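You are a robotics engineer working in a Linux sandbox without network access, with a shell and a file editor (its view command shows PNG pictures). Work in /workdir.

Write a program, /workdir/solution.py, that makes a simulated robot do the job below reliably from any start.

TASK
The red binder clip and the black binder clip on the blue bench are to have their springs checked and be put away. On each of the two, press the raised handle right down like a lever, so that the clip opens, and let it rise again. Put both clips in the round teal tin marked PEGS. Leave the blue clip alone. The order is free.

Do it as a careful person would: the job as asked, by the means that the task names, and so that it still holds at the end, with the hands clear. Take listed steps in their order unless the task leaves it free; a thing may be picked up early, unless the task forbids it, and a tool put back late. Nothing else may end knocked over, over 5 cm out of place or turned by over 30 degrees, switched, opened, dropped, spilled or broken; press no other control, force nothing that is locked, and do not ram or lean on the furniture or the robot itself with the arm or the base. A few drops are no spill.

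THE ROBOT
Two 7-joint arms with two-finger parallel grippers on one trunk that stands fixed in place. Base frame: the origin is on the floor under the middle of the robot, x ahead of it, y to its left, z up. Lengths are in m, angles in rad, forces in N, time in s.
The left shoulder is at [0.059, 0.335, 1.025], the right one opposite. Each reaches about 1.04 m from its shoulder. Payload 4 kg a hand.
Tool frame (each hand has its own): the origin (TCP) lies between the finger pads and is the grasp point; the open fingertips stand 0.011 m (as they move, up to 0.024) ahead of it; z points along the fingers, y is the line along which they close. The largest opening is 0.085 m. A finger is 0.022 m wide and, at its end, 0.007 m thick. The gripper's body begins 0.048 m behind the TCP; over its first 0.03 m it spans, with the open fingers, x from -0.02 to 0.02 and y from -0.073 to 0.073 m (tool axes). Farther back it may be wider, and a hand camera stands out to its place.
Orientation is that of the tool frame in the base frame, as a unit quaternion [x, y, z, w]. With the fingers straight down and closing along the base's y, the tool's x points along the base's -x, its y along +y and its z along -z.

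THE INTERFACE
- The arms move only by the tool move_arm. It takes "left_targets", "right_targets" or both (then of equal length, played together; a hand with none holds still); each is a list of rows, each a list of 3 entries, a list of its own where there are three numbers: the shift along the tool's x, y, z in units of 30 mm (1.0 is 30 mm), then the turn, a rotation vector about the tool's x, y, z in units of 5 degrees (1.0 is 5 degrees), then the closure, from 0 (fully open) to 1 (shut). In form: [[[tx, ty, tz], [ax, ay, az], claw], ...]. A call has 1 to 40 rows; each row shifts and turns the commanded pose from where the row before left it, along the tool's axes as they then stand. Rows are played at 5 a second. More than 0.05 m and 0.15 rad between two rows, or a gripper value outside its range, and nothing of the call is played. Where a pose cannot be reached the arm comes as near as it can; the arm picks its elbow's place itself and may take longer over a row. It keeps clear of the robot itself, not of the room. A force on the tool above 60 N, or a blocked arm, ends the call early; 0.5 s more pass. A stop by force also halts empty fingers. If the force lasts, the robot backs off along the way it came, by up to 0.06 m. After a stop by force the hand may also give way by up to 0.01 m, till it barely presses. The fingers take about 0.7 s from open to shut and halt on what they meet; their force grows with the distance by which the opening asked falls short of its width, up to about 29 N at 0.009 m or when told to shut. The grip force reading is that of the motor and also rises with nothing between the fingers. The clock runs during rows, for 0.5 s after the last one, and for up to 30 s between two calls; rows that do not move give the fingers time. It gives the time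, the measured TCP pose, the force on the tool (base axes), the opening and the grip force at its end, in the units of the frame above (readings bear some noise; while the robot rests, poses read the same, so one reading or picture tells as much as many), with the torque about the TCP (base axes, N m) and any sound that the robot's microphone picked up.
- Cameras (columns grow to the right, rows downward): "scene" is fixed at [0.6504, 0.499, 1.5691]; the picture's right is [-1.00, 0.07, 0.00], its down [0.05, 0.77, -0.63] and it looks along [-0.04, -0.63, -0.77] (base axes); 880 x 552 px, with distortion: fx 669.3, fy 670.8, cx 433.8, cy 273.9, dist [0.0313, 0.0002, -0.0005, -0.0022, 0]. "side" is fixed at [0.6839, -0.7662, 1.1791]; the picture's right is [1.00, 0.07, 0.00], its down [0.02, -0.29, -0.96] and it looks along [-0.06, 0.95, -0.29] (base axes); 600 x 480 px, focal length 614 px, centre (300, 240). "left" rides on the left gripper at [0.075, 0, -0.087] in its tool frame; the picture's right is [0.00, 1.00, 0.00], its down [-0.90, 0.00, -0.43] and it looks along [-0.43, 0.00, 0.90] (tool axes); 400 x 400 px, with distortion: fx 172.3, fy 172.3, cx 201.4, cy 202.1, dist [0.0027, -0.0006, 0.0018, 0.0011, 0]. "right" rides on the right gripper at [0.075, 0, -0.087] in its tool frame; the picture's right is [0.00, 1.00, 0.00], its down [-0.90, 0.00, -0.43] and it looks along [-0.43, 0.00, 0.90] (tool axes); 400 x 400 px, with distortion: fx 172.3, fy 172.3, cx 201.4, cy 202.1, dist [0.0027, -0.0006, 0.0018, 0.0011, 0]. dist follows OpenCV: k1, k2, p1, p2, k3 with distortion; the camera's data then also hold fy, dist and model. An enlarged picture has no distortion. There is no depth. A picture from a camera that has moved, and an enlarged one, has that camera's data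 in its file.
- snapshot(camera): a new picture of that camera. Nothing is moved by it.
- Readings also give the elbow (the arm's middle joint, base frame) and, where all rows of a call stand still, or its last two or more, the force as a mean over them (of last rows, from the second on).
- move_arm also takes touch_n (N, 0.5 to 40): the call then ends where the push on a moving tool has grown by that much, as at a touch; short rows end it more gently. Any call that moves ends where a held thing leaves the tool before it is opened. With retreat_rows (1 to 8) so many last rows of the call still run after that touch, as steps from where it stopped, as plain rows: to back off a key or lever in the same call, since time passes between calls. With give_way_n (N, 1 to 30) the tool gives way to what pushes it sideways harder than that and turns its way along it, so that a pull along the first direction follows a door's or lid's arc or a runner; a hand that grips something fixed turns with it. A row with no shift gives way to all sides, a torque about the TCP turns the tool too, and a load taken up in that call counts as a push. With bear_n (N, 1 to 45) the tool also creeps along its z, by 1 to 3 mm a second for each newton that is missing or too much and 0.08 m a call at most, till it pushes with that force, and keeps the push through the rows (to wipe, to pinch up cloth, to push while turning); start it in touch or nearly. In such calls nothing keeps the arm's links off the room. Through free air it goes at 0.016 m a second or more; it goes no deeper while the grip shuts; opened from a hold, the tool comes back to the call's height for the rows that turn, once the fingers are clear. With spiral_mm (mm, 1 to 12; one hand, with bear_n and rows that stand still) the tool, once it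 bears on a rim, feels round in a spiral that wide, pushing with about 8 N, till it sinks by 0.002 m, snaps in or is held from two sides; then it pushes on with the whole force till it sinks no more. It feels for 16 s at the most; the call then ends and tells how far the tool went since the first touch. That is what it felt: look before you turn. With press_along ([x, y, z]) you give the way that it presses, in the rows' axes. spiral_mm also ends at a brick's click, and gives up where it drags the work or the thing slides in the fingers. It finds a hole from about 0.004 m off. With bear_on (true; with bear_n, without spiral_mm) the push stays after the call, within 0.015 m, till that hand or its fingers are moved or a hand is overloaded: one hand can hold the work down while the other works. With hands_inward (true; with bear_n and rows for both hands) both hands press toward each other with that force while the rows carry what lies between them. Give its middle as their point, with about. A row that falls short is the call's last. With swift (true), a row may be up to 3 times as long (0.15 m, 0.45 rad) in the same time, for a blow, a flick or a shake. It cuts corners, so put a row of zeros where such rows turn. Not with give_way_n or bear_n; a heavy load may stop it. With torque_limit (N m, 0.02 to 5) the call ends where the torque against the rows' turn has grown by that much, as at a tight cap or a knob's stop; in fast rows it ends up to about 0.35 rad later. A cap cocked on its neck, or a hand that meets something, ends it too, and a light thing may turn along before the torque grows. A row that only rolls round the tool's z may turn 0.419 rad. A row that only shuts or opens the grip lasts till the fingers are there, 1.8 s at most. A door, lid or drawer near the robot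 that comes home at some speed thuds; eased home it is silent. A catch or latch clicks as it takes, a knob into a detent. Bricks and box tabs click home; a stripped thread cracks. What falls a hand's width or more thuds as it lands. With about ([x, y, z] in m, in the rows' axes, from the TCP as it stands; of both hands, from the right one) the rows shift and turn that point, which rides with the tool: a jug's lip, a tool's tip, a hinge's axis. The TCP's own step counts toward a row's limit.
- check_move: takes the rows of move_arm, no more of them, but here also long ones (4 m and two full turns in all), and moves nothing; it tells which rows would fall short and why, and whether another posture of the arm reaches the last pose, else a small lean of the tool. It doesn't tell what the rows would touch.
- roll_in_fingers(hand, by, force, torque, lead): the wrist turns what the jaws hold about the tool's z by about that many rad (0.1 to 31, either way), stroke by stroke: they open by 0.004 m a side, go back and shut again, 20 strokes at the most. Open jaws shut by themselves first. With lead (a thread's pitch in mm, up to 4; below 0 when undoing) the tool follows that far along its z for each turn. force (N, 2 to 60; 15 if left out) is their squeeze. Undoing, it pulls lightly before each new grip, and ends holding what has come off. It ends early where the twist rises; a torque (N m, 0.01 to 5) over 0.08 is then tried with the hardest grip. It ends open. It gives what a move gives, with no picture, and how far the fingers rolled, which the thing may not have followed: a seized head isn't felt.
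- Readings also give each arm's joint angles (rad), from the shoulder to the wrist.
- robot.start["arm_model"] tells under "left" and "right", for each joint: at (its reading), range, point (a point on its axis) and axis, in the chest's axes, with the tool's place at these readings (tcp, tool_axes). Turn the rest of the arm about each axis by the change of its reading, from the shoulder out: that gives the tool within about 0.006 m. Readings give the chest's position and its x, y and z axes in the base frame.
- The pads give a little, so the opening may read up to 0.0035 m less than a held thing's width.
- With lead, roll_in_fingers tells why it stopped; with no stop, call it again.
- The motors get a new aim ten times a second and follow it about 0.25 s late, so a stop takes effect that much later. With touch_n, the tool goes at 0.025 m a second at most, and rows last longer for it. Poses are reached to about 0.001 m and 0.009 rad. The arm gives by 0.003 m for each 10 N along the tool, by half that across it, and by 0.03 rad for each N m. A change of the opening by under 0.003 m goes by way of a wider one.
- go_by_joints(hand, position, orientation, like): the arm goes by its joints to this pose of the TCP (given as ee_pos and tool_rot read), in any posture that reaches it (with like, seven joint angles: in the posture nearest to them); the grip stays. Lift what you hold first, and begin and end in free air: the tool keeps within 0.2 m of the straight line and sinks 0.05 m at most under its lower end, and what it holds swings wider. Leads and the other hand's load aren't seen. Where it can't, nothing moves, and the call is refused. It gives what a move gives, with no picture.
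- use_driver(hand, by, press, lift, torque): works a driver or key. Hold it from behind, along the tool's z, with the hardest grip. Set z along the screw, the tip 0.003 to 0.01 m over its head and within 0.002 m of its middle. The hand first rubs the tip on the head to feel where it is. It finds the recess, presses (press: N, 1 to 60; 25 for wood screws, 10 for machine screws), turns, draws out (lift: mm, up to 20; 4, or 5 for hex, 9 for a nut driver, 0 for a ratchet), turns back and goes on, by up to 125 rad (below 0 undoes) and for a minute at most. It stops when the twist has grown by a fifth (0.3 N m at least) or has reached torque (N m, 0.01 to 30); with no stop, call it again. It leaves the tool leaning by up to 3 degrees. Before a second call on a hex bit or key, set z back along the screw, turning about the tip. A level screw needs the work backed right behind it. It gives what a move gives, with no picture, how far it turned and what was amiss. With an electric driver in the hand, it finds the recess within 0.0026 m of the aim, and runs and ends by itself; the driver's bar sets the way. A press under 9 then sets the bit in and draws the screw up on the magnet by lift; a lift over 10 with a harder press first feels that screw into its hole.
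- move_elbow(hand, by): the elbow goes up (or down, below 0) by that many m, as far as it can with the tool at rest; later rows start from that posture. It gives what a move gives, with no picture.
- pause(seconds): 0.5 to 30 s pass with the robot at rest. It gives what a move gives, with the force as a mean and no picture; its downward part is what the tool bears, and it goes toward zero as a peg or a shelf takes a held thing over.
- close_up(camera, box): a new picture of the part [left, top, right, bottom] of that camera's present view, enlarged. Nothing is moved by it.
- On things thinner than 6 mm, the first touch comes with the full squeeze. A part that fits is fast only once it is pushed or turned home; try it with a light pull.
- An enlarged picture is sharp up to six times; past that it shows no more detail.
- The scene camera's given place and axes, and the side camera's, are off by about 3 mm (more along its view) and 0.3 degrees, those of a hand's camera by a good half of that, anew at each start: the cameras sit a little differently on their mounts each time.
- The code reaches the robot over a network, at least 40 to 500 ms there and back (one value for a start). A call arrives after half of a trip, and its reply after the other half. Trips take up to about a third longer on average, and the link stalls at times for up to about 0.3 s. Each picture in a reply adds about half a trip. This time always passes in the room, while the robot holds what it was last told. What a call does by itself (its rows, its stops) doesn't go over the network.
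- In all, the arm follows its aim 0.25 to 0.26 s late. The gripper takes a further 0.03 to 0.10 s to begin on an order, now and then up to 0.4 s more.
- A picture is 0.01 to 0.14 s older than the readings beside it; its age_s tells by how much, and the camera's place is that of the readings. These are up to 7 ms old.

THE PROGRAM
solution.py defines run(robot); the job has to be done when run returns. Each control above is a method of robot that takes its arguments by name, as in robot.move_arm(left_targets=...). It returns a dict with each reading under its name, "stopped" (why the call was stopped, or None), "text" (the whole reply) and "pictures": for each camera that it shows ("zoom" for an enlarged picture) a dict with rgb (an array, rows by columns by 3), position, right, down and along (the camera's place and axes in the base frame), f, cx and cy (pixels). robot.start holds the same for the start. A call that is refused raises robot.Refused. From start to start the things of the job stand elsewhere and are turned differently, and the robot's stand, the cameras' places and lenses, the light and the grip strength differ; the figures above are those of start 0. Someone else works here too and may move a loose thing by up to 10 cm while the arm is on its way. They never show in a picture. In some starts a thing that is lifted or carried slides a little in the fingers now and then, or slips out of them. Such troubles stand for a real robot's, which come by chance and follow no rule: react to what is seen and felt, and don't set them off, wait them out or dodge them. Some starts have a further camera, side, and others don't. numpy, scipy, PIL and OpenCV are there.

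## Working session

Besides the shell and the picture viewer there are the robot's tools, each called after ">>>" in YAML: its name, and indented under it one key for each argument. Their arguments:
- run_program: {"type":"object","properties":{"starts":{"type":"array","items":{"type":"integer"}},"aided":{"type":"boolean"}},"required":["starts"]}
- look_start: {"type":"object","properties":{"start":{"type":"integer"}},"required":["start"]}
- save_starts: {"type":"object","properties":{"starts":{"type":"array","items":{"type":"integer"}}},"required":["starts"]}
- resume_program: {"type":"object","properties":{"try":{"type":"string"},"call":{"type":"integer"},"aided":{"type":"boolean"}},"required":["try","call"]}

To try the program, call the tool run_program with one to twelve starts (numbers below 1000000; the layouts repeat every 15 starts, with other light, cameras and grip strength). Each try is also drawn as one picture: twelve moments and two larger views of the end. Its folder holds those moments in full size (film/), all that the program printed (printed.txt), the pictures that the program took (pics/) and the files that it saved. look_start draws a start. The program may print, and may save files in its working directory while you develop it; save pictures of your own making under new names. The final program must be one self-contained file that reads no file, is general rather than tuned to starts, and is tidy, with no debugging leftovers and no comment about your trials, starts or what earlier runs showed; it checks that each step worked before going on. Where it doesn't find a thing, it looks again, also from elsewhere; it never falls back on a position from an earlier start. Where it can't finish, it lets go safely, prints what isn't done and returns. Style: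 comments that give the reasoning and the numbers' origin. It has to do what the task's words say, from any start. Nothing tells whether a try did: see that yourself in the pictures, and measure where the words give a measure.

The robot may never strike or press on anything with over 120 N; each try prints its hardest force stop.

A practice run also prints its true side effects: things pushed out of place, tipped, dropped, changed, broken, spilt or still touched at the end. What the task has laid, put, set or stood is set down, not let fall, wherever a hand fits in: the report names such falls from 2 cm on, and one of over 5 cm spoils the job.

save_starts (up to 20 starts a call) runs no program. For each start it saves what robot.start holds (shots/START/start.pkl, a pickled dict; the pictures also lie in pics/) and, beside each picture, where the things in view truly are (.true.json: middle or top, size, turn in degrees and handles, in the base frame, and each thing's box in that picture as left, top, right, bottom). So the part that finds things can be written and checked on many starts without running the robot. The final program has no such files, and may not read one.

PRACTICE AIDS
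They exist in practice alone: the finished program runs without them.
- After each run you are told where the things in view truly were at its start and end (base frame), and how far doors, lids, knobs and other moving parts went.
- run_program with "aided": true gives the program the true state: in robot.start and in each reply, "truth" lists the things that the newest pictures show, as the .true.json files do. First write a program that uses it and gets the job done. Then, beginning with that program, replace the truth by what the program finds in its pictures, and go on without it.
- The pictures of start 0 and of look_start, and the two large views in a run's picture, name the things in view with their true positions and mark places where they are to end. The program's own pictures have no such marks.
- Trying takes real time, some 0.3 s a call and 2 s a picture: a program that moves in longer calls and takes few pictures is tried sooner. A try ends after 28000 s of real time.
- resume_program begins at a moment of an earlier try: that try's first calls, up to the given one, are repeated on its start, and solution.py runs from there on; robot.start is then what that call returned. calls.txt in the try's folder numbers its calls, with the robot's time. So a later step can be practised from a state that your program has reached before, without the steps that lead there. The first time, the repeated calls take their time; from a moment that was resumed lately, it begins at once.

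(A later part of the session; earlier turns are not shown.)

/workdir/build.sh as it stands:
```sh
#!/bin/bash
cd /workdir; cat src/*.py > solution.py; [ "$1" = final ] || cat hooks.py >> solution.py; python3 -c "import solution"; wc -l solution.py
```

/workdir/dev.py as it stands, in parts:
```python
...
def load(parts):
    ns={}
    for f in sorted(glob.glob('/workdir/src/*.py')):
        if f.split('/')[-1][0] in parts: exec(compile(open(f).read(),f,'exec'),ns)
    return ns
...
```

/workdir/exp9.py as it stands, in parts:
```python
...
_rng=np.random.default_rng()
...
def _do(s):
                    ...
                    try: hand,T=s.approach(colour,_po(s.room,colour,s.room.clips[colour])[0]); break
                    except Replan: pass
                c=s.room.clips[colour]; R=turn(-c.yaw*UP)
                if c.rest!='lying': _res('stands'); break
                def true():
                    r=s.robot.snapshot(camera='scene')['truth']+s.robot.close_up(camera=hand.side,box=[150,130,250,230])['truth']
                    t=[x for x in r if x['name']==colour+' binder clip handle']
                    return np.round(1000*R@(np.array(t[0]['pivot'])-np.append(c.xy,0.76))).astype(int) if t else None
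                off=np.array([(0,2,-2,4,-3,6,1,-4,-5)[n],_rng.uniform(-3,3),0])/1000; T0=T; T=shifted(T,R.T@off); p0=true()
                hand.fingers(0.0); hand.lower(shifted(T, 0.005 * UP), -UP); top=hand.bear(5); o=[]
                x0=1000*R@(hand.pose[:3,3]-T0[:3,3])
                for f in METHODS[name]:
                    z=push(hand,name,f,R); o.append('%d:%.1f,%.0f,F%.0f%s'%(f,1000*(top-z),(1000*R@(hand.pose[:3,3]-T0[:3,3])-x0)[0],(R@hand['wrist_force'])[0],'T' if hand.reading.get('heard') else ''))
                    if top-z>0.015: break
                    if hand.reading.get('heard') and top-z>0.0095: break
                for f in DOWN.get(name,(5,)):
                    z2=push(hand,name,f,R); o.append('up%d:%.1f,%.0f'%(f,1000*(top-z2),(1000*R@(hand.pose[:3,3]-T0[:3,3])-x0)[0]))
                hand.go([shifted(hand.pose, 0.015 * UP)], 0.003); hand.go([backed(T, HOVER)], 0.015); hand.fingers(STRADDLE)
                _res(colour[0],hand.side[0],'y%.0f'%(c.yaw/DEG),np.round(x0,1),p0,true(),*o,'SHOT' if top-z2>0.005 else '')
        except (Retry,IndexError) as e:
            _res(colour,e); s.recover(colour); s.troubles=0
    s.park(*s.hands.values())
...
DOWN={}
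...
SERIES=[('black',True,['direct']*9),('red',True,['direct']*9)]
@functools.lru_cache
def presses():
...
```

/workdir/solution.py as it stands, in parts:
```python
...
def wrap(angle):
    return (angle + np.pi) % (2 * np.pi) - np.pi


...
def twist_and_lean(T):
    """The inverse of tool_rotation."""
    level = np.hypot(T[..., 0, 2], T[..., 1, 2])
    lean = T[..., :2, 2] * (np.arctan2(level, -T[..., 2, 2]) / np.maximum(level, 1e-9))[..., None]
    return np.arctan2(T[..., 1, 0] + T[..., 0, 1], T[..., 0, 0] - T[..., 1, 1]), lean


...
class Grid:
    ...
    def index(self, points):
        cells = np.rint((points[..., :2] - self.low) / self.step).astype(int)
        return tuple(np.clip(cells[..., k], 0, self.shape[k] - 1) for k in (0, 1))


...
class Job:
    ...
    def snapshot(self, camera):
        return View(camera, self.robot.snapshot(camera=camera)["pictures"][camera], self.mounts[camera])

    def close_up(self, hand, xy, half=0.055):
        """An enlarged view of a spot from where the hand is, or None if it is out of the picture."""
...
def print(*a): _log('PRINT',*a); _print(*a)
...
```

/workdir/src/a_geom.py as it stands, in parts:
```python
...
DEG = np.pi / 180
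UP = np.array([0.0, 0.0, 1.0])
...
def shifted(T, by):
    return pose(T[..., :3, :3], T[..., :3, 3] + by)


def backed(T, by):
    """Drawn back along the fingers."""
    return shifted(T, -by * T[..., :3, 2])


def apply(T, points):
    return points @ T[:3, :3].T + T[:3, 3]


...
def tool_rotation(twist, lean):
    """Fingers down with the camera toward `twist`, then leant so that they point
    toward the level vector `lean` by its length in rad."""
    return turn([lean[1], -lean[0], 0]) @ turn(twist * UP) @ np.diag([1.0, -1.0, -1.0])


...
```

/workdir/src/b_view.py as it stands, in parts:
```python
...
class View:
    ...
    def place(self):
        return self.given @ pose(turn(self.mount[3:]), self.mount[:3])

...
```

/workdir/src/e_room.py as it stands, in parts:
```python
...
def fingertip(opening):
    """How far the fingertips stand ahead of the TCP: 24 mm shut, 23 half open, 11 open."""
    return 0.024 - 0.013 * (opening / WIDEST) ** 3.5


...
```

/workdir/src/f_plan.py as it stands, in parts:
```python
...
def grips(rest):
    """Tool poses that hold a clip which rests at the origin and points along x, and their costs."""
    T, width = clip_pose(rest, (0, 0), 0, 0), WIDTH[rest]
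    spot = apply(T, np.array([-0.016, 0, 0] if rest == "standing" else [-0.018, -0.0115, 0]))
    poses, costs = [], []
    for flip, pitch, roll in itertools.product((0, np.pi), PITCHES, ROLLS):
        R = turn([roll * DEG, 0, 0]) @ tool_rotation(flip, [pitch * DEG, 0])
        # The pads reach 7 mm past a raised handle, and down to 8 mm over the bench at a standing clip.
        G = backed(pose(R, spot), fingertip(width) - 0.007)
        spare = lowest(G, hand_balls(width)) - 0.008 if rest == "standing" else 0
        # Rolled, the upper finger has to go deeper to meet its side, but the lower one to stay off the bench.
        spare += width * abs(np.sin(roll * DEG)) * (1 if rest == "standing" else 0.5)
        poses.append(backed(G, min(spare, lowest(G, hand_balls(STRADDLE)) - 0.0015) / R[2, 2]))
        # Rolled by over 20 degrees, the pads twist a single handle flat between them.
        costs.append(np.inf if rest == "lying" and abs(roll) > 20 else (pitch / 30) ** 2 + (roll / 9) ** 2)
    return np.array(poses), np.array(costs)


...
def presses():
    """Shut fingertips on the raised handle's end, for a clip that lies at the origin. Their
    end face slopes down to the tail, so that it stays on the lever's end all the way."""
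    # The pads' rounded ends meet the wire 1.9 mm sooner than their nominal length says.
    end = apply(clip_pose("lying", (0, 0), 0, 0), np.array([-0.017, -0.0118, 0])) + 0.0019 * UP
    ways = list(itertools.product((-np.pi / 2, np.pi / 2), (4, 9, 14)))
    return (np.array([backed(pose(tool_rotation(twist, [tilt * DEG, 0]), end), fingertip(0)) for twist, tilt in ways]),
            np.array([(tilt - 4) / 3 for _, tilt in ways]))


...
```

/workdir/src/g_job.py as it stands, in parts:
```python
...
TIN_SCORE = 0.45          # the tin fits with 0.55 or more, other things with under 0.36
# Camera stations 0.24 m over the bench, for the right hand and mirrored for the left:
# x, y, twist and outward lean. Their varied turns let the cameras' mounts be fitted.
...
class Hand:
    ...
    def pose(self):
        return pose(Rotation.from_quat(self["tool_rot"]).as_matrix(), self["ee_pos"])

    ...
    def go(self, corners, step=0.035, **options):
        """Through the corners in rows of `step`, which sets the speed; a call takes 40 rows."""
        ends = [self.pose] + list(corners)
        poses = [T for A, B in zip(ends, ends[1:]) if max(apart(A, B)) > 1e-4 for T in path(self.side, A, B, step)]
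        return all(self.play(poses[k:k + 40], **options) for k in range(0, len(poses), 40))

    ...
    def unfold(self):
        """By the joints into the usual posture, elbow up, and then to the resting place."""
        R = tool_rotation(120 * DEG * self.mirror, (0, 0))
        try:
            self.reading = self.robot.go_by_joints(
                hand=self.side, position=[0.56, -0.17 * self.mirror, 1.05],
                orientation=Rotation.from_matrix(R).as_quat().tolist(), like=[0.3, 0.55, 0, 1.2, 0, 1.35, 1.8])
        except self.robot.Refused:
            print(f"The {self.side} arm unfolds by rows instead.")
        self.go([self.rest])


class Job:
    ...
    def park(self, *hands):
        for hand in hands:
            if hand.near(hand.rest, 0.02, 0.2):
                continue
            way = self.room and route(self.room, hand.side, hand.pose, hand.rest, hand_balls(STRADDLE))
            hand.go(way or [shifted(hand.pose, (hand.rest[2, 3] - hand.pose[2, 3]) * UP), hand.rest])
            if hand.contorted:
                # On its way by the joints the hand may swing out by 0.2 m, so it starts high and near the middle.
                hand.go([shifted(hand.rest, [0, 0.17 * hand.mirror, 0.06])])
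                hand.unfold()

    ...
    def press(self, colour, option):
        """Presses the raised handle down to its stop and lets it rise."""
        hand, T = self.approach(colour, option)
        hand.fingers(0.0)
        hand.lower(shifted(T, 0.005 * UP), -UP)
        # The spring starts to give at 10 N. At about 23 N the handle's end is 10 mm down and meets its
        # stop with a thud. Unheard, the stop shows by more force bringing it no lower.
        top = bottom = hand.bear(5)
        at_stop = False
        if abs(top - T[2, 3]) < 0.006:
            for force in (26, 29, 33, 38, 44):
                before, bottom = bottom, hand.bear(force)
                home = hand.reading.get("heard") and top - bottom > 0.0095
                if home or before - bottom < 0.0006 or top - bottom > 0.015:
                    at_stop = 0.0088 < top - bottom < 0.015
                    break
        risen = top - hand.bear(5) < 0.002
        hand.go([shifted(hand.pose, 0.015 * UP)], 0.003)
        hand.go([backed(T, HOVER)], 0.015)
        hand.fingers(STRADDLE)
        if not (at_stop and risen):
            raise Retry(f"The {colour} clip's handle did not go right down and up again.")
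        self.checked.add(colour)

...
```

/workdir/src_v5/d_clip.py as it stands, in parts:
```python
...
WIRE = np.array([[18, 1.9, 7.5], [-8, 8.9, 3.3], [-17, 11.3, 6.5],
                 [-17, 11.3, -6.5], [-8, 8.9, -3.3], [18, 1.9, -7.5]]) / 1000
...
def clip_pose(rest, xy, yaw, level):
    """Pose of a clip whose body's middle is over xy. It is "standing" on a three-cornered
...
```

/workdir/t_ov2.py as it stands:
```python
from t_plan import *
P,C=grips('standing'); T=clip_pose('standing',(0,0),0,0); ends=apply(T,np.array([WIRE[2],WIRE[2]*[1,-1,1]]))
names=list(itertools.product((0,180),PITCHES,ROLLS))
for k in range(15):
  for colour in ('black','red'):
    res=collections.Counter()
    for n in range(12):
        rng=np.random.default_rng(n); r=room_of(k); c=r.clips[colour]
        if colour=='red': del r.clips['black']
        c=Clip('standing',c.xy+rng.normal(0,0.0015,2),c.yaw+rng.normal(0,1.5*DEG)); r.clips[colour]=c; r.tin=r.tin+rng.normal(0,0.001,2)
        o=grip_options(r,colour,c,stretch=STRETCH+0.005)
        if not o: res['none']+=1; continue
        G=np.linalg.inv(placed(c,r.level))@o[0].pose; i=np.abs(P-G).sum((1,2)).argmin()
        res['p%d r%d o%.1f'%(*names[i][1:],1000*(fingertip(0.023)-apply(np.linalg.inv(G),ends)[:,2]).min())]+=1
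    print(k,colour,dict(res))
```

```bash
cd /workdir; cp -r src src_v6; python3 - <<'E'
import re
def sub(f,a,b):
    s=open(f).read(); assert s.count(a)==1,(f,a); open(f,'w').write(s.replace(a,b))
sub('src/f_plan.py','''    poses, costs = [], []
    for flip, pitch, roll in''','''    corners = apply(T, WIRE[[2, 2]] * [[1, 1, 1], [1, -1, 1]] if rest == "standing" else WIRE[2:4] * [1, -1, 1])
    poses, costs = [], []
    for flip, pitch, roll in''')
sub('src/f_plan.py','''        # Rolled by over 20 degrees, the pads twist a single handle flat between them.
        costs.append(np.inf if rest == "lying" and abs(roll) > 20 else (pitch / 30) ** 2 + (roll / 9) ** 2)
''','''        # A pad that gets less than 2.7 mm past its corner of the wire rides over it and tips the clip.
        # Rolled by over 20 degrees, the pads twist a single handle flat between them.
        bite = fingertip(width) - apply(np.linalg.inv(poses[-1]), corners)[:, 2].max()
        sound = bite > 0.0027 and (rest == "standing" or abs(roll) < 20)
        costs.append((pitch / 30) ** 2 + (roll / 9) ** 2 if sound else np.inf)
''')
sub('src/f_plan.py','''    # The pads' rounded ends meet the wire 1.9 mm sooner than their nominal length says.
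    end = apply(clip_pose("lying", (0, 0), 0, 0), np.array([-0.017, -0.0118, 0])) + 0.0019 * UP
    ways = list(itertools.product((-np.pi / 2, np.pi / 2), (4, 9, 14)))
    return (np.array([backed(pose(tool_rotation(twist, [tilt * DEG, 0]), end), fingertip(0)) for twist, tilt in ways]),
            np.array([(tilt - 4) / 3 for _, tilt in ways]))
''','''    # The pads' rounded ends meet the wire 1.9 mm sooner than their nominal length says. The wire
    # slides toward the mouth under them, so they aim 1.5 mm that way.
    end = apply(clip_pose("lying", (0, 0), 0, 0), np.array([-0.017, -0.0118, 0])) + [0.0015, 0, 0.0019]
    ways = list(itertools.product((0, 180, -90, 90), (4, 9, 14)))
    poses = np.array([pose(tool_rotation(twist * DEG, [tilt * DEG, 0]), end) for twist, tilt in ways])
    # It has more room to slide along the fingers' width (22 mm) than across both their tips (14 mm).
    return backed(poses, fingertip(0)), np.array([(tilt - 4) / 3 + 2 * (abs(twist) == 90) for twist, tilt in ways])
''')
sub('src/g_job.py','''                home = hand.reading.get("heard") and top - bottom > 0.0095
                if home or before - bottom < 0.0006 or top - bottom > 0.015:
                    at_stop = 0.0088 < top - bottom < 0.015
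                    break
''','''                down = top - bottom
                if down > 0.015:          # the fingertips are off the handle
                    break
                at_stop = hand.reading.get("heard") and down > 0.0095 or before - bottom < 0.0006 and down > 0.0088
                if at_stop:
                    break
''')
sub('src/g_job.py','''        """By the joints into the usual posture, elbow up, and then to the resting place."""
        R = tool_rotation(120 * DEG * self.mirror, (0, 0))
        try:
            self.reading = self.robot.go_by_joints(
                hand=self.side, position=[0.56, -0.17 * self.mirror, 1.05],
''','''        """By the joints into the usual posture, elbow up, and then to the resting place. The hand may
        swing out by 0.2 m and sink by 0.05 m on that way, so it first rises over the rolls on the bench."""
        self.go([shifted(self.pose, max(OVER_ALL - self.pose[2, 3], 0) * UP)])
        R = tool_rotation(120 * DEG * self.mirror, (0, 0))
        try:
            self.reading = self.robot.go_by_joints(
                hand=self.side, position=[0.56, -0.17 * self.mirror, OVER_ALL],
''')
sub('src/g_job.py','''                # On its way by the joints the hand may swing out by 0.2 m, so it starts high and near the middle.
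                hand.go([shifted(hand.rest, [0, 0.17 * hand.mirror, 0.06])])
''','''                # A wrist that flips back swings wide, so that is done near the middle.
                hand.go([shifted(hand.rest, [0, 0.17 * hand.mirror, 0.06])])
''')
sub('src/g_job.py','''# Camera stations''','''OVER_ALL = 1.16           # the rolls beside the work area reach up to 1.07 m
# Camera stations''')
E
./build.sh; awk 'length>120' src/*.py; python3 t_plan.py; python3 t_ov2.py | grep -E '^(7|9|12) '
```

```text
1513 solution.py
0 [ 0.84 -0.04] lay c0.1 d11 tw34 ln-11,40 | b r grip c1.2 ln0 tin ln27 fall 6 low 2 tilt -42 0.7s | lay c1.2 d40 tw-26 ln29,30 | r l grip c0.7 ln10 tin ln24 fall 3 low 1 tilt -29 1.7s
1 [0.91 0.06] lay c1.0 d29 tw64 ln30,-29 | b r grip c2.4 ln0 tin ln48 fall 8 low 1 tilt -63 21.9s | lay c0.3 d12 tw-52 ln34,20 | r l grip c0.5 ln10 tin ln30 fall 5 low 1 tilt -35 0.5s
2 [ 0.65 -0.11] lay c1.1 d134 tw-127 ln11,-56 | b r grip c0.2 ln10 tin ln9 fall 1 low 1 tilt -16 5.1s | lay c1.1 d135 tw11 ln11,-37 | r l grip c0.4 ln10 tin ln3 fall 2 low 1 tilt -22 2.1s
3 [0.98 0.1 ] lay c0.5 d62 tw-93 ln40,-32 | b l grip c1.1 ln21 tin ln54 fall 7 low 1 tilt -49 3.2s | lay c1.4 d83 tw-7 ln43,38 | r l grip c0.2 ln10 tin ln42 fall 6 low 1 tilt -47 1.5s
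4 [ 0.85 -0.02] lay c0.5 d4 tw38 ln20,-34 | b r grip c0.6 ln20 tin ln24 fall 3 low 1 tilt -11 0.4s | lay c0.2 d31 tw68 ln34,-19 | r l grip c0.9 ln0 tin ln24 fall 5 low 1 tilt -39 0.6s
5 [ 0.86 -0.07] lay c0.6 d52 tw61 ln25,-38 | b r grip c0.6 ln20 tin ln24 fall 3 low 1 tilt -11 0.4s | lay c0.3 d38 tw1 ln21,40 | r l grip c1.0 ln0 tin ln27 fall 6 low 1 tilt -42 2.0s
6 [ 0.83 -0.02] lay c1.0 d47 tw38 ln20,-34 | b r grip c0.5 ln20 tin ln21 fall 1 low 1 tilt -14 0.3s | lay c1.6 d76 tw75 ln41,2 | r l grip c0.8 ln0 tin ln21 fall 5 low 1 tilt -36 0.5s
7 [0.72 0.08] lay c0.1 d10 tw8 ln1,-39 | b l grip c0.1 ln0 tin ln0 fall 1 low 1 tilt -15 0.4s | lay c6.7 d146 tw-26 ln29,30 | r l grip c0.1 ln0 tin ln0 fall 1 low 1 tilt -15 2.0s
8 [ 0.85 -0.04] lay c0.5 d13 tw38 ln20,-34 | b r grip c0.5 ln20 tin ln24 fall 3 low 1 tilt -11 0.3s | lay c0.2 d30 tw-179 ln21,40 | r l grip c0.8 ln0 tin ln24 fall 5 low 1 tilt -39 2.8s
9 [ 0.87 -0.04] lay c0.8 d38 tw34 ln11,-40 | b r grip c0.8 ln20 tin ln27 fall 4 low 1 tilt -8 0.3s | lay c3.7 d125 tw49 ln-4,64 | r r grip c0.9 ln20 tin ln30 fall 6 low 5 tilt -25 1.6s
10 [0.92 0.1 ] lay c0.5 d33 tw11 ln11,-37 | b l grip c1.1 ln30 tin ln33 fall 2 low 1 tilt -12 4.3s | lay c0.8 d82 tw-3 ln32,40 | r l grip c0.1 ln0 tin ln27 fall 6 low 1 tilt -42 2.2s
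11 [0.82 0.02] lay c0.4 d54 tw38 ln20,-34 | b r grip c0.6 ln20 tin ln21 fall 1 low 1 tilt -14 0.4s | lay c1.4 d35 tw-7 ln43,38 | r l grip c0.3 ln0 tin ln18 fall 4 low 1 tilt -33 0.8s
12 [ 0.95 -0.04] lay c7.4 d161 tw64 ln31,-29 | b r grip c0.8 ln0 tin ln48 fall 8 low 1 tilt -63 0.3s | lay c1.9 d209 tw19 ln29,57 | r r grip c0.5 ln20 tin ln39 fall 4 low 1 tilt -34 2.2s
13 [ 0.85 -0.14] lay c0.4 d36 tw34 ln11,-40 | b r grip c0.5 ln20 tin ln18 fall 1 low 1 tilt -17 0.2s | lay c0.3 d13 tw-56 ln40,11 | r r grip c0.4 ln10 tin ln15 fall 2 low 1 tilt -20 0.5s
14 [ 0.95 -0.03] lay c0.9 d51 tw64 ln30,-29 | b r grip c1.3 ln10 tin ln48 fall 9 low 1 tilt -73 0.2s | lay c0.6 d79 tw8 ln1,-39 | r l grip c1.2 ln10 tin ln42 fall 9 low 2 tilt -67 0.2s
7 black {'p0 r0 o11.0': 12}
7 red {'p0 r-18 o7.4': 11, 'p0 r-24 o3.7': 1}
9 black {'p-20 r0 o7.6': 7, 'p0 r-6 o10.6': 5}
9 red {'p-40 r12 o3.2': 7, 'p-40 r6 o3.0': 5}
12 black {'p0 r-24 o3.7': 12}
12 red {'p-40 r0 o2.8': 12}
```

>>> run_program:
  starts: [121,330,132,306,324,327]

```text
start 121: the program ran to its end; ended at 339 s after 163 calls; force stops 0; side effects: none; picture: runs/039_start121/film.png
truly, at the start (base frame, m): red binder clip handle middle [0.653, 0.127, 0.772], turned to -0.0 degrees (shut 0.0, open 32.0); black binder clip handle middle [0.67, -0.202, 0.772], turned to -0.0 degrees (shut 0.0, open 32.0); binder clip middle [0.643, 0.124, 0.772], turned 100.0 degrees; peg tin middle [0.914, 0.055, 0.786], turned -164.0 degrees; binder clip middle [0.662, -0.195, 0.772], turned 42.0 degrees; lining roll middle [0.562, 0.553, 0.915], turned -20.0 degrees; lining roll middle [0.585, 0.487, 0.895], turned 50.0 degrees; blue binder clip handle middle [0.594, -0.051, 0.772], turned to -0.0 degrees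 (shut 0.0, open 32.0); binder clip middle [0.604, -0.051, 0.772], turned -90.0 degrees; white work board middle [0.726, 0.522, 0.762], turned -87.0 degrees; floral fabric piece middle [0.711, -0.474, 0.773]
truly, at the end (base frame, m): red binder clip handle middle [0.898, 0.061, 0.778], turned to -0.0 degrees (shut 0.0, open 32.0); black binder clip handle middle [0.939, 0.066, 0.778], turned to -0.0 degrees (shut 0.0, open 32.0); binder clip middle [0.901, 0.06, 0.768], turned 162.0 degrees; peg tin middle [0.914, 0.055, 0.786], turned -164.0 degrees; binder clip middle [0.942, 0.068, 0.768], turned -151.0 degrees; lining roll middle [0.585, 0.487, 0.895], turned 50.0 degrees; pin tin lid middle [0.726, 0.319, 0.867], turned to -0.0 degrees (shut 0.0, open 120.0); lining roll middle [0.562, 0.553, 0.915], turned -20.0 degrees; black fabric weight middle [0.612, 0.29, 0.766], turned -85.0 degrees; nozzle cap middle [0.765, 0.25, 0.898], turned -112.0 degrees; glue nozzle middle [0.765, 0.25, 0.886], turned -112.0 degrees; ribbon roll middle [0.662, 0.228, 0.774], turned -90.0 degrees; pin tin middle [0.73, 0.318, 0.814], turned -105.0 degrees; lid middle [0.79, 0.192, 0.923], turned -115.0 degrees; spare glue bottle middle [0.765, 0.25, 0.818], turned -112.0 degrees; stiffener bottle middle [0.79, 0.192, 0.844], turned -115.0 degrees
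truly, parts that move: red binder clip handle turns from 0 (shut) to 32 (open) degrees: -0 at the start, -0 to 31.6 on the way, -0 at the end; black binder clip handle turns from 0 (shut) to 32 (open) degrees: -0 at the start, -0 to 31.9 on the way, -0 at the end; blue binder clip handle turns from 0 (shut) to 32 (open) degrees: -0 at the start, -0 to -0 on the way, -0 at the end; pin tin lid turns from 0 (shut) to 120 (open) degrees: -0 at the start, -0 to -0 on the way, -0 at the end
The black clip: spring checked, in the tin.
The red clip: spring checked, in the tin.

start 330: the program ran to its end; ended at 301 s after 158 calls; force stops 0; side effects: none; picture: runs/039_start330/film.png
truly, at the start (base frame, m): red binder clip handle middle [0.74, 0.174, 0.772], turned to -0.0 degrees (shut 0.0, open 32.0); black binder clip handle middle [0.65, -0.09, 0.772], turned to -0.0 degrees (shut 0.0, open 32.0); binder clip middle [0.735, 0.164, 0.772], turned 149.0 degrees; peg tin middle [0.841, -0.037, 0.786], turned 158.0 degrees; binder clip middle [0.657, -0.098, 0.772], turned -141.0 degrees; lining roll middle [0.562, 0.603, 0.915], turned -20.0 degrees; lining roll middle [0.585, 0.537, 0.895], turned 50.0 degrees; blue binder clip handle middle [0.594, -0.001, 0.772], turned to -0.0 degrees (shut 0.0, open 32.0); binder clip middle [0.604, -0.001, 0.772], turned -90.0 degrees
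truly, at the end (base frame, m): red binder clip handle middle [0.82, -0.035, 0.778], turned to -0.0 degrees (shut 0.0, open 32.0); black binder clip handle middle [0.867, -0.026, 0.778], turned to -0.0 degrees (shut 0.0, open 32.0); binder clip middle [0.823, -0.036, 0.768], turned 154.0 degrees; peg tin middle [0.841, -0.037, 0.786], turned 158.0 degrees; binder clip middle [0.869, -0.025, 0.768], turned -159.0 degrees; lining roll middle [0.585, 0.537, 0.895], turned 50.0 degrees; pin tin lid middle [0.726, 0.369, 0.867], turned to -0.0 degrees (shut 0.0, open 120.0); black fabric weight middle [0.612, 0.34, 0.766], turned -85.0 degrees; nozzle cap middle [0.765, 0.3, 0.898], turned -112.0 degrees; ribbon roll middle [0.662, 0.278, 0.774], turned -90.0 degrees; glue nozzle middle [0.765, 0.3, 0.886], turned -112.0 degrees; lid middle [0.79, 0.242, 0.923], turned -115.0 degrees; pin tin middle [0.73, 0.368, 0.814], turned -105.0 degrees; lining roll middle [0.562, 0.603, 0.915], turned -20.0 degrees; spare glue bottle middle [0.765, 0.3, 0.818], turned -112.0 degrees; stiffener bottle middle [0.79, 0.242, 0.844], turned -115.0 degrees
truly, parts that move: red binder clip handle turns from 0 (shut) to 32 (open) degrees: -0 at the start, -0 to 31.7 on the way, -0 at the end; black binder clip handle turns from 0 (shut) to 32 (open) degrees: -0 at the start, -0 to 30.6 on the way, -0 at the end; blue binder clip handle turns from 0 (shut) to 32 (open) degrees: -0 at the start, -0 to -0 on the way, -0 at the end; pin tin lid turns from 0 (shut) to 120 (open) degrees: -0 at the start, -0 to -0 on the way, -0 at the end
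The black clip: spring checked, in the tin.
The red clip: spring checked, in the tin.

start 132: the program ran to its end; ended at 325 s after 157 calls; force stops 0; side effects: none; picture: runs/039_start132/film.png
truly, at the start (base frame, m): red binder clip handle middle [0.897, 0.071, 0.772], turned to -0.0 degrees (shut 0.0, open 32.0); black binder clip handle middle [0.904, -0.155, 0.772], turned to -0.0 degrees (shut 0.0, open 32.0); binder clip middle [0.898, 0.061, 0.772], turned -174.0 degrees; peg tin middle [0.951, -0.045, 0.786], turned -84.0 degrees; binder clip middle [0.894, -0.158, 0.772], turned 103.0 degrees; blue binder clip handle middle [0.694, -0.051, 0.772], turned to -0.0 degrees (shut 0.0, open 32.0)
truly, at the end (base frame, m): red binder clip handle middle [0.937, -0.04, 0.778], turned to -0.0 degrees (shut 0.0, open 32.0); black binder clip handle middle [0.979, -0.038, 0.778], turned to -0.0 degrees (shut 0.0, open 32.0); binder clip middle [0.94, -0.041, 0.768], turned 162.0 degrees; peg tin middle [0.951, -0.045, 0.786], turned -84.0 degrees; binder clip middle [0.982, -0.038, 0.768], turned -168.0 degrees; lining roll middle [0.685, 0.487, 0.895], turned 50.0 degrees; lining roll middle [0.662, 0.553, 0.915], turned -20.0 degrees; black fabric weight middle [0.712, 0.29, 0.766], turned -85.0 degrees; pin tin lid middle [0.826, 0.319, 0.867], turned to -0.0 degrees (shut 0.0, open 120.0); ribbon roll middle [0.762, 0.228, 0.774], turned -90.0 degrees; nozzle cap middle [0.865, 0.25, 0.898], turned -112.0 degrees; pin tin middle [0.83, 0.318, 0.814], turned -105.0 degrees; glue nozzle middle [0.865, 0.25, 0.886], turned -112.0 degrees; blue binder clip handle middle [0.694, -0.051, 0.772], turned to -0.0 degrees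 (shut 0.0, open 32.0); binder clip middle [0.704, -0.051, 0.772], turned -90.0 degrees; lid middle [0.89, 0.192, 0.923], turned -115.0 degrees
truly, parts that move: red binder clip handle turns from 0 (shut) to 32 (open) degrees: -0 at the start, -0 to 31.4 on the way, -0 at the end; black binder clip handle turns from 0 (shut) to 32 (open) degrees: -0 at the start, -0 to 31.5 on the way, -0 at the end; blue binder clip handle turns from 0 (shut) to 32 (open) degrees: -0 at the start, -0 to -0 on the way, -0 at the end; pin tin lid turns from 0 (shut) to 120 (open) degrees: -0 at the start, -0 to -0 on the way, -0 at the end
The black clip: spring checked, in the tin.
The red clip: spring checked, in the tin.

start 306: the program ran to its end; ended at 332 s after 162 calls; force stops 0; side effects: none; picture: runs/039_start306/film.png
truly, at the start (base frame, m): red binder clip handle middle [0.814, 0.144, 0.772], turned to -0.0 degrees (shut 0.0, open 32.0); black binder clip handle middle [0.727, -0.136, 0.772], turned to -0.0 degrees (shut 0.0, open 32.0); binder clip middle [0.804, 0.148, 0.772], turned 67.0 degrees; peg tin middle [0.827, -0.02, 0.786], turned 59.0 degrees; binder clip middle [0.737, -0.138, 0.772], turned -104.0 degrees; lining roll middle [0.612, 0.603, 0.915], turned -20.0 degrees; lining roll middle [0.635, 0.537, 0.895], turned 50.0 degrees; blue binder clip handle middle [0.644, -0.001, 0.772], turned to -0.0 degrees (shut 0.0, open 32.0); binder clip middle [0.654, 0.0, 0.772], turned -90.0 degrees
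truly, at the end (base frame, m): red binder clip handle middle [0.813, -0.04, 0.778], turned to -0.0 degrees (shut 0.0, open 32.0); black binder clip handle middle [0.846, -0.009, 0.778], turned to -0.0 degrees (shut 0.0, open 32.0); binder clip middle [0.815, -0.041, 0.768], turned 154.0 degrees; peg tin middle [0.827, -0.02, 0.786], turned 59.0 degrees; binder clip middle [0.843, -0.01, 0.768], turned 27.0 degrees; lining roll middle [0.635, 0.537, 0.895], turned 50.0 degrees; black fabric weight middle [0.662, 0.34, 0.766], turned -85.0 degrees; pin tin lid middle [0.776, 0.369, 0.867], turned to -0.0 degrees (shut 0.0, open 120.0); ribbon roll middle [0.712, 0.278, 0.774], turned -90.0 degrees; nozzle cap middle [0.815, 0.3, 0.898], turned -112.0 degrees; lining roll middle [0.612, 0.603, 0.915], turned -20.0 degrees; glue nozzle middle [0.815, 0.3, 0.886], turned -112.0 degrees; lid middle [0.84, 0.242, 0.923], turned -115.0 degrees; pin tin middle [0.78, 0.368, 0.814], turned -105.0 degrees; spare glue bottle middle [0.815, 0.3, 0.818], turned -112.0 degrees; floral fabric piece middle [0.761, -0.423, 0.773]
truly, parts that move: red binder clip handle turns from 0 (shut) to 32 (open) degrees: -0 at the start, -0 to 31.3 on the way, -0 at the end; black binder clip handle turns from 0 (shut) to 32 (open) degrees: -0 at the start, -0 to 32 on the way, -0 at the end; blue binder clip handle turns from 0 (shut) to 32 (open) degrees: -0 at the start, -0 to -0 on the way, -0 at the end; pin tin lid turns from 0 (shut) to 120 (open) degrees: -0 at the start, -0 to -0 on the way, -0 at the end
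The black clip: spring checked, in the tin.
The red clip: spring checked, in the tin.

start 324: the program ran to its end; ended at 328 s after 159 calls; force stops 0; side effects: none; picture: runs/039_start324/film.png
truly, at the start (base frame, m): red binder clip handle middle [0.825, 0.128, 0.772], turned to -0.0 degrees (shut 0.0, open 32.0); black binder clip handle middle [0.759, -0.082, 0.772], turned to -0.0 degrees (shut 0.0, open 32.0); binder clip middle [0.835, 0.124, 0.772], turned -111.0 degrees; peg tin middle [0.871, -0.04, 0.786], turned -173.0 degrees; binder clip middle [0.75, -0.088, 0.772], turned 122.0 degrees; blue binder clip handle middle [0.594, -0.001, 0.772], turned to -0.0 degrees (shut 0.0, open 32.0); binder clip middle [0.604, 0.0, 0.772], turned -90.0 degrees; black fabric weight middle [0.612, 0.34, 0.766], turned -85.0 degrees; lid middle [0.79, 0.242, 0.923], turned -115.0 degrees; nozzle cap middle [0.765, 0.3, 0.898], turned -112.0 degrees; ribbon roll middle [0.662, 0.278, 0.774], turned -90.0 degrees; lining roll middle [0.585, 0.537, 0.895], turned 50.0 degrees; pin tin lid middle [0.726, 0.369, 0.867], turned to -0.0 degrees (shut 0.0, open 120.0); glue nozzle middle [0.765, 0.3, 0.886], turned -112.0 degrees
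truly, at the end (base frame, m): red binder clip handle middle [0.846, -0.027, 0.778], turned to -0.0 degrees (shut 0.0, open 32.0); black binder clip handle middle [0.896, -0.031, 0.778], turned to -0.0 degrees (shut 0.0, open 32.0); binder clip middle [0.849, -0.029, 0.768], turned 155.0 degrees; peg tin middle [0.871, -0.04, 0.786], turned -173.0 degrees; binder clip middle [0.893, -0.032, 0.768], turned 21.0 degrees; lining roll middle [0.585, 0.537, 0.895], turned 50.0 degrees; pin tin lid middle [0.726, 0.369, 0.867], turned to -0.0 degrees (shut 0.0, open 120.0); black fabric weight middle [0.612, 0.34, 0.766], turned -85.0 degrees; nozzle cap middle [0.765, 0.3, 0.898], turned -112.0 degrees; ribbon roll middle [0.662, 0.278, 0.774], turned -90.0 degrees; glue nozzle middle [0.765, 0.3, 0.886], turned -112.0 degrees; lid middle [0.79, 0.242, 0.923], turned -115.0 degrees; pin tin middle [0.73, 0.368, 0.814], turned -105.0 degrees; lining roll middle [0.562, 0.603, 0.915], turned -20.0 degrees; spare glue bottle middle [0.765, 0.3, 0.818], turned -112.0 degrees; stiffener bottle middle [0.79, 0.242, 0.844], turned -115.0 degrees
truly, parts that move: red binder clip handle turns from 0 (shut) to 32 (open) degrees: -0 at the start, -0 to 31.1 on the way, -0 at the end; black binder clip handle turns from 0 (shut) to 32 (open) degrees: -0 at the start, -0 to 32 on the way, -0 at the end; blue binder clip handle turns from 0 (shut) to 32 (open) degrees: -0 at the start, -0 to -0 on the way, -0 at the end; pin tin lid turns from 0 (shut) to 120 (open) degrees: -0 at the start, -0 to -0 on the way, -0 at the end
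The black clip: spring checked, in the tin.
The red clip: spring checked, in the tin.

start 327: the program ran to its end; ended at 330 s after 159 calls; force stops 0; side effects: none; picture: runs/039_start327/film.png
truly, at the start (base frame, m): red binder clip handle middle [0.897, 0.071, 0.772], turned to -0.0 degrees (shut 0.0, open 32.0); black binder clip handle middle [0.904, -0.155, 0.772], turned to -0.0 degrees (shut 0.0, open 32.0); binder clip middle [0.898, 0.061, 0.772], turned -174.0 degrees; peg tin middle [0.951, -0.045, 0.786], turned -84.0 degrees; binder clip middle [0.894, -0.158, 0.772], turned 103.0 degrees; blue binder clip handle middle [0.694, -0.051, 0.772], turned to -0.0 degrees (shut 0.0, open 32.0); binder clip middle [0.704, -0.051, 0.772], turned -90.0 degrees
truly, at the end (base frame, m): red binder clip handle middle [0.939, -0.048, 0.778], turned to -0.0 degrees (shut 0.0, open 32.0); black binder clip handle middle [0.98, -0.037, 0.778], turned to -0.0 degrees (shut 0.0, open 32.0); binder clip middle [0.942, -0.047, 0.768], turned -163.0 degrees; peg tin middle [0.951, -0.045, 0.786], turned -84.0 degrees; binder clip middle [0.983, -0.036, 0.768], turned -160.0 degrees; lining roll middle [0.685, 0.487, 0.895], turned 50.0 degrees; lining roll middle [0.662, 0.553, 0.915], turned -20.0 degrees; black fabric weight middle [0.712, 0.29, 0.766], turned -85.0 degrees; pin tin lid middle [0.826, 0.319, 0.867], turned to -0.0 degrees (shut 0.0, open 120.0); ribbon roll middle [0.762, 0.228, 0.774], turned -90.0 degrees; nozzle cap middle [0.865, 0.25, 0.898], turned -112.0 degrees; pin tin middle [0.83, 0.318, 0.814], turned -105.0 degrees; glue nozzle middle [0.865, 0.25, 0.886], turned -112.0 degrees; blue binder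 clip handle middle [0.694, -0.051, 0.772], turned to -0.0 degrees (shut 0.0, open 32.0); binder clip middle [0.704, -0.051, 0.772], turned -90.0 degrees; lid middle [0.89, 0.192, 0.923], turned -115.0 degrees
truly, parts that move: red binder clip handle turns from 0 (shut) to 32 (open) degrees: -0 at the start, -0 to 30.9 on the way, -0 at the end; black binder clip handle turns from 0 (shut) to 32 (open) degrees: -0 at the start, -0 to 31.7 on the way, -0 at the end; blue binder clip handle turns from 0 (shut) to 32 (open) degrees: -0 at the start, -0 to -0 on the way, -0 at the end; pin tin lid turns from 0 (shut) to 120 (open) degrees: -0 at the start, -0 to -0 on the way, -0 at the end
The black clip: spring checked, in the tin.
The red clip: spring checked, in the tin.
```

```bash
cd /workdir; for s in 121 330 132 306 324 327; do echo "== $s"; grep -E ">> press|bear_n|POSTURE|PRINT" runs/039_start$s/log.txt | grep -v "'bear_n': 4" | cut -c1-130; done
```

```text
== 121
>> press (black opt(0.2 right [0.6798 -0.1526 0.8086 tw60 ln2,3]))
     #81 r 10 [0.6774 -0.1530 0.8087 tw60 ln2,3] w0.0 F4 {'bear_n': 5} 
     #82 r 10 [0.6798 -0.1541 0.7987 tw60 ln3,4] w0.0 F27 {'bear_n': 26}  heard: thud
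     #83 r 10 [0.6794 -0.1523 0.8092 tw60 ln3,3] w0.0 F5 {'bear_n': 5} 
>> press (red opt(0.1 left [0.6552 0.1024 0.8086 tw-60 ln-2,3]))
     #136 l 10 [0.6531 0.1014 0.8088 tw-60 ln-2,3] w0.1 F5 {'bear_n': 5} 
     #137 l 10 [0.6552 0.0982 0.7989 tw-60 ln-1,3] w0.1 F27 {'bear_n': 26}  heard: thud
     #138 l 10 [0.6535 0.1015 0.8089 tw-60 ln-2,3] w0.1 F4 {'bear_n': 5} 
PRINT The black clip: spring checked, in the tin.
PRINT The red clip: spring checked, in the tin.
== 330
>> press (black opt(0.0 right [0.6626 -0.0948 0.8087 tw30 ln-3,-2]))
     #83 r 10 [0.6649 -0.0972 0.8088 tw28 ln-3,-2] w0.1 F4 {'bear_n': 5} 
     #84 r 10 [0.6684 -0.0959 0.7990 tw28 ln-3,-1] w0.1 F25 {'bear_n': 26}  heard: thud
     #85 r 10 [0.6655 -0.0973 0.8089 tw28 ln-3,-1] w0.1 F5 {'bear_n': 5} 
>> press (red opt(0.0 left [0.7076 0.1548 0.8087 tw-30 ln-3,2]))
     #129 l 10 [0.7050 0.1535 0.8088 tw-33 ln-3,2] w0.1 F5 {'bear_n': 5} 
     #130 l 10 [0.7082 0.1514 0.7991 tw-33 ln-2,2] w0.1 F26 {'bear_n': 26} 
     #131 l 10 [0.7084 0.1513 0.7988 tw-33 ln-2,2] w0.1 F30 {'bear_n': 29} 
     #132 l 10 [0.7056 0.1533 0.8089 tw-33 ln-3,2] w0.1 F5 {'bear_n': 5} 
PRINT The black clip: spring checked, in the tin.
PRINT The red clip: spring checked, in the tin.
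== 132
>> press (black opt(0.2 right [0.7248 -0.1676 0.8087 tw60 ln2,3]))
     #83 r 10 [0.7247 -0.1679 0.8087 tw66 ln2,4] w0.0 F5 {'bear_n': 5} 
     #84 r 10 [0.7273 -0.1694 0.7988 tw66 ln3,4] w0.0 F26 {'bear_n': 26}  heard: thud
     #85 r 10 [0.7262 -0.1680 0.8092 tw66 ln2,4] w0.0 F6 {'bear_n': 5} 
>> press (red opt(0.2 left [0.7076 0.1302 0.8087 tw30 ln-3,-2]))
     #130 l 10 [0.7094 0.1285 0.8089 tw25 ln-4,-2] w0.1 F6 {'bear_n': 5} 
     #131 l 10 [0.7127 0.1298 0.7987 tw25 ln-3,-2] w0.1 F26 {'bear_n': 26}  heard: thud
     #132 l 10 [0.7099 0.1280 0.8089 tw25 ln-4,-2] w0.1 F6 {'bear_n': 5} 
PRINT The black clip: spring checked, in the tin.
PRINT The red clip: spring checked, in the tin.
== 306
>> press (black opt(0.0 right [0.6874 -0.1152 0.8085 tw30 ln3,2]))
     #83 r 10 [0.6884 -0.1118 0.8088 tw34 ln3,3] w0.0 F6 {'bear_n': 5} 
     #84 r 10 [0.6904 -0.1119 0.7989 tw34 ln4,3] w0.0 F26 {'bear_n': 26}  heard: thud
     #85 r 10 [0.6896 -0.1116 0.8092 tw34 ln4,3] w0.0 F6 {'bear_n': 5} 
>> press (red opt(0.3 left [0.7248 0.1474 0.8085 tw60 ln2,3]))
     #134 l 10 [0.7236 0.1465 0.8088 tw63 ln2,3] w0.0 F4 {'bear_n': 5} 
     #135 l 10 [0.7245 0.1435 0.7988 tw62 ln2,3] w0.0 F26 {'bear_n': 26}  heard: thud
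     #136 l 10 [0.7246 0.1467 0.8089 tw63 ln2,4] w0.0 F5 {'bear_n': 5} 
PRINT The black clip: spring checked, in the tin.
PRINT The red clip: spring checked, in the tin.
== 324
POSTURE #1 l [0.4095 0.2086 1.1599 tw180 ln0,0] [-0.579, 0.429, -1.463, 1.321, 0.435, 1.751, 2.353]
>> press (black opt(0.0 right [0.7024 -0.1152 0.8084 tw30 ln3,2]))
     #80 r 10 [0.7018 -0.1141 0.8090 tw36 ln4,2] w0.0 F5 {'bear_n': 5} 
     #81 r 10 [0.7039 -0.1139 0.7986 tw36 ln4,2] w0.0 F25 {'bear_n': 26}  heard: thud
     #82 r 10 [0.7036 -0.1137 0.8090 tw36 ln4,2] w0.0 F5 {'bear_n': 5} 
>> press (red opt(0.3 left [0.7152 0.1076 0.8084 tw60 ln-2,-3]))
     #130 l 10 [0.7168 0.1093 0.8091 tw67 ln-1,-4] w0.0 F4 {'bear_n': 5} 
     #131 l 10 [0.7197 0.1114 0.7990 tw67 ln-1,-4] w0.0 F26 {'bear_n': 26}  heard: thud
     #132 l 10 [0.7180 0.1085 0.8089 tw67 ln-1,-4] w0.0 F6 {'bear_n': 5} 
PRINT The black clip: spring checked, in the tin.
PRINT The red clip: spring checked, in the tin.
== 327
>> press (black opt(0.2 right [0.7248 -0.1826 0.8085 tw60 ln2,3]))
>> press (black opt(0.2 right [0.7234 -0.1818 0.8085 tw69 ln1,4]))
     #82 r 10 [0.7245 -0.1821 0.8088 tw69 ln2,4] w0.0 F5 {'bear_n': 5} 
     #83 r 10 [0.7269 -0.1831 0.7989 tw69 ln2,4] w0.0 F26 {'bear_n': 26}  heard: thud
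     #84 r 10 [0.7265 -0.1812 0.8091 tw69 ln2,4] w0.0 F5 {'bear_n': 5} 
>> press (red opt(0.2 left [0.7076 0.1302 0.8085 tw30 ln-3,-2]))
>> press (red opt(0.2 left [0.7120 0.1300 0.8085 tw36 ln-3,-2]))
     #133 l 10 [0.7129 0.1297 0.8087 tw36 ln-3,-2] w0.0 F5 {'bear_n': 5} 
     #134 l 10 [0.7158 0.1317 0.7991 tw36 ln-2,-3] w0.0 F26 {'bear_n': 26}  heard: thud
     #135 l 10 [0.7129 0.1295 0.8087 tw36 ln-3,-2] w0.0 F5 {'bear_n': 5} 
PRINT The black clip: spring checked, in the tin.
PRINT The red clip: spring checked, in the tin.
```

```bash
cd /workdir; python3 - <<'E'
def sub(f,a,b):
    s=open(f).read(); assert s.count(a)==1,(f,a); open(f,'w').write(s.replace(a,b))
sub('src/f_plan.py','(4, 9, 14)))','(7, 11, 15)))')
sub('src/f_plan.py','[(tilt - 4) / 3 + 2','[(tilt - 7) / 3 + 2')
sub('src/f_plan.py','''Their
    end face slopes down to the tail, so that it stays on the lever's end all the way."""''','''Their end face
    slopes down to the tail by more than the handle does at its stop (4.5 degrees), so it stays on its end."""''')
s=open('exp9.py').read()
s=s[:s.index('@functools.lru_cache')]
s=s.replace("(0,2,-2,4,-3,6,1,-4,-5)[n],_rng.uniform(-3,3)","(0,2,-2,1,-1,3,-3,0,0)[n],_rng.uniform(-2,2)")
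s=s.replace("                for f in DOWN.get","""                t=[x for x in s.robot.close_up(camera=hand.side,box=[150,130,250,230])['truth']+s.robot.snapshot(camera='scene')['truth'] if x['name']==colour+' binder clip handle']
                o.append(str({k:v for k,v in t[0].items() if k in('angle','turned','value','at','position','open')} or t[0]) if t else '?'); o.append('tw%.0f'%(wrap(twist_and_lean(T)[0]-c.yaw)/DEG))
                for f in DOWN.get""")
open('exp10.py','w').write(s)
E
./build.sh; cat exp10.py >> solution.py; awk 'length>120' src/*.py; python3 -c "
import json
print([t for t in json.load(open('shots/121/pics/000_scene.true.json')) if 'handle' in t['name']][0])"
```

```text
1513 solution.pyTraceback (most recent call last):
  File "<string>", line 3, in <module>
    print([t for t in json.load(open('shots/121/pics/000_scene.true.json')) if 'handle' in t['name']][0])
                                                                                           ~^^^^^^^^
TypeError: string indices must be integers, not 'str'
```

```bash
cd /workdir; python3 -c "
import json
d=json.load(open('shots/121/pics/000_scene.true.json')); print(d.keys()); print([t for t in d['things'] if 'handle' in t['name']][0])"
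```

```text
dict_keys(['time_s', 'things'])
{'name': 'red binder clip handle', 'centre': [0.653, 0.127, 0.772], 'moves': 'turns', 'axis': [0.0, 0.0, -1.0], 'pivot': [0.652, 0.126, 0.772], 'now': -0.0, 'shut_open': [0.0, 32.0], 'box': [334, 379, 355, 395]}
```

```bash
cd /workdir; sed -i "s/str({k:v for k,v in t\[0\].items() if k in('angle','turned','value','at','position','open')} or t\[0\])/'A%.1f'%t[0]['now']/" exp10.py; grep -c "A%.1f" exp10.py; ./build.sh; cat exp10.py >> solution.py; python3 -c "import solution"
```

```text
1
1513 solution.py
```

>>> run_program:
  starts: [118,124]
  aided: true

```text
start 118: the program ran to its end; ended at 419 s after 254 calls; force stops 0; side effects: none; picture: runs/040_start118/film.png
truly, at the start (base frame, m): red binder clip handle middle [0.689, -0.027, 0.772], turned to -0.0 degrees (shut 0.0, open 32.0); black binder clip handle middle [0.694, -0.192, 0.772], turned to -0.0 degrees (shut 0.0, open 32.0); binder clip middle [0.681, -0.021, 0.772], turned 54.0 degrees; peg tin middle [0.85, -0.138, 0.786], turned 96.0 degrees; binder clip middle [0.704, -0.195, 0.772], turned -112.0 degrees; lid middle [0.79, 0.192, 0.923], turned -115.0 degrees; blue binder clip handle middle [0.594, -0.051, 0.772], turned to -0.0 degrees (shut 0.0, open 32.0); nozzle cap middle [0.765, 0.25, 0.898], turned -112.0 degrees; binder clip middle [0.604, -0.051, 0.772], turned -90.0 degrees; ribbon roll middle [0.662, 0.228, 0.774], turned -90.0 degrees; black fabric weight middle [0.612, 0.29, 0.766], turned -85.0 degrees; glue nozzle middle [0.765, 0.25, 0.886], turned -112.0 degrees; pin tin lid middle [0.726, 0.319, 0.867], turned to -0.0 degrees (shut 0.0, open 120.0); floral fabric piece middle [0.711, -0.474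, 0.773]; lining roll middle [0.585, 0.487, 0.895], turned 50.0 degrees; stiffener bottle middle [0.79, 0.192, 0.844], turned -115.0 degrees
truly, at the end (base frame, m): red binder clip handle middle [0.8, 0.051, 0.762], turned to -0.0 degrees (shut 0.0, open 32.0); black binder clip handle middle [0.696, -0.169, 0.773], turned to -0.0 degrees (shut 0.0, open 32.0); binder clip middle [0.802, 0.052, 0.772], turned 34.0 degrees; peg tin middle [0.85, -0.138, 0.786], turned 96.0 degrees; binder clip middle [0.706, -0.172, 0.772], turned -111.0 degrees; lining roll middle [0.585, 0.487, 0.895], turned 50.0 degrees; pin tin lid middle [0.726, 0.319, 0.867], turned to -0.0 degrees (shut 0.0, open 120.0); lining roll middle [0.562, 0.553, 0.915], turned -20.0 degrees; black fabric weight middle [0.612, 0.29, 0.766], turned -85.0 degrees; nozzle cap middle [0.765, 0.25, 0.898], turned -112.0 degrees; glue nozzle middle [0.765, 0.25, 0.886], turned -112.0 degrees; ribbon roll middle [0.662, 0.228, 0.774], turned -90.0 degrees; pin tin middle [0.73, 0.318, 0.814], turned -105.0 degrees; lid middle [0.79, 0.192, 0.923], turned -115.0 degrees; spare glue bottle middle [0.765, 0.25, 0.818], turned -112.0 degrees; stiffener bottle middle [0.79, 0.192, 0.844], turned -115.0 degrees
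truly, parts that move: red binder clip handle turns from 0 (shut) to 32 (open) degrees: -0 at the start, -0 to 32 on the way, -0 at the end; black binder clip handle turns from 0 (shut) to 32 (open) degrees: -0 at the start, -0 to -0 on the way, -0 at the end; blue binder clip handle turns from 0 (shut) to 32 (open) degrees: -0 at the start, -0 to -0 on the way, -0 at the end; pin tin lid turns from 0 (shut) to 120 (open) degrees: -0 at the start, -0 to -0 on the way, -0 at the end

start 124: the program ran to its end; ended at 737 s after 445 calls; force stops 0; side effects: none; picture: runs/040_start124/film.png
truly, at the start (base frame, m): red binder clip handle middle [0.708, 0.0, 0.772], turned to -0.0 degrees (shut 0.0, open 32.0); black binder clip handle middle [0.668, -0.148, 0.772], turned to -0.0 degrees (shut 0.0, open 32.0); binder clip middle [0.705, 0.01, 0.772], turned 12.0 degrees; peg tin middle [0.848, -0.016, 0.786], turned 171.0 degrees; binder clip middle [0.659, -0.153, 0.772], turned 115.0 degrees; blue binder clip handle middle [0.594, -0.051, 0.772], turned to -0.0 degrees (shut 0.0, open 32.0); binder clip middle [0.604, -0.051, 0.772], turned -90.0 degrees; black fabric weight middle [0.612, 0.29, 0.766], turned -85.0 degrees; ribbon roll middle [0.662, 0.228, 0.774], turned -90.0 degrees; lid middle [0.79, 0.192, 0.923], turned -115.0 degrees; nozzle cap middle [0.765, 0.25, 0.898], turned -112.0 degrees; glue nozzle middle [0.765, 0.25, 0.886], turned -112.0 degrees; pin tin lid middle [0.726, 0.319, 0.867], turned to -0.0 degrees (shut 0.0, open 120.0); floral fabric piece middle [0.711, -0.474, 0.773]; lining roll middle [0.585, 0.487, 0.895], turned 50.0 degrees; stiffener bottle middle [0.79, 0.192, 0.844], turned -115.0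 degrees
truly, at the end (base frame, m): red binder clip handle middle [0.789, 0.076, 0.762], turned to -0.0 degrees (shut 0.0, open 32.0); black binder clip handle middle [0.762, -0.189, 0.762], turned to -0.0 degrees (shut 0.0, open 32.0); binder clip middle [0.791, 0.077, 0.772], turned 22.0 degrees; peg tin middle [0.87, 0.084, 0.786], turned 176.0 degrees; binder clip middle [0.764, -0.19, 0.772], turned -30.0 degrees; lining roll middle [0.585, 0.487, 0.895], turned 50.0 degrees; pin tin lid middle [0.726, 0.319, 0.867], turned to -0.0 degrees (shut 0.0, open 120.0); black fabric weight middle [0.612, 0.29, 0.766], turned -85.0 degrees; lining roll middle [0.562, 0.553, 0.915], turned -20.0 degrees; nozzle cap middle [0.765, 0.25, 0.898], turned -112.0 degrees; glue nozzle middle [0.765, 0.25, 0.886], turned -112.0 degrees; ribbon roll middle [0.662, 0.228, 0.774], turned -90.0 degrees; pin tin middle [0.73, 0.318, 0.814], turned -105.0 degrees; lid middle [0.79, 0.192, 0.923], turned -115.0 degrees; spare glue bottle middle [0.765, 0.25, 0.818], turned -112.0 degrees; stiffener bottle middle [0.79, 0.192, 0.844], turned -115.0 degrees
truly, parts that move: red binder clip handle turns from 0 (shut) to 32 (open) degrees: -0 at the start, -0 to 32 on the way, -0 at the end; black binder clip handle turns from 0 (shut) to 32 (open) degrees: -0 at the start, -0 to 32 on the way, -0 at the end; blue binder clip handle turns from 0 (shut) to 32 (open) degrees: -0 at the start, -0 to -0 on the way, -0 at the end; pin tin lid turns from 0 (shut) to 120 (open) degrees: -0 at the start, -0 to -0 on the way, -0 at the end
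```

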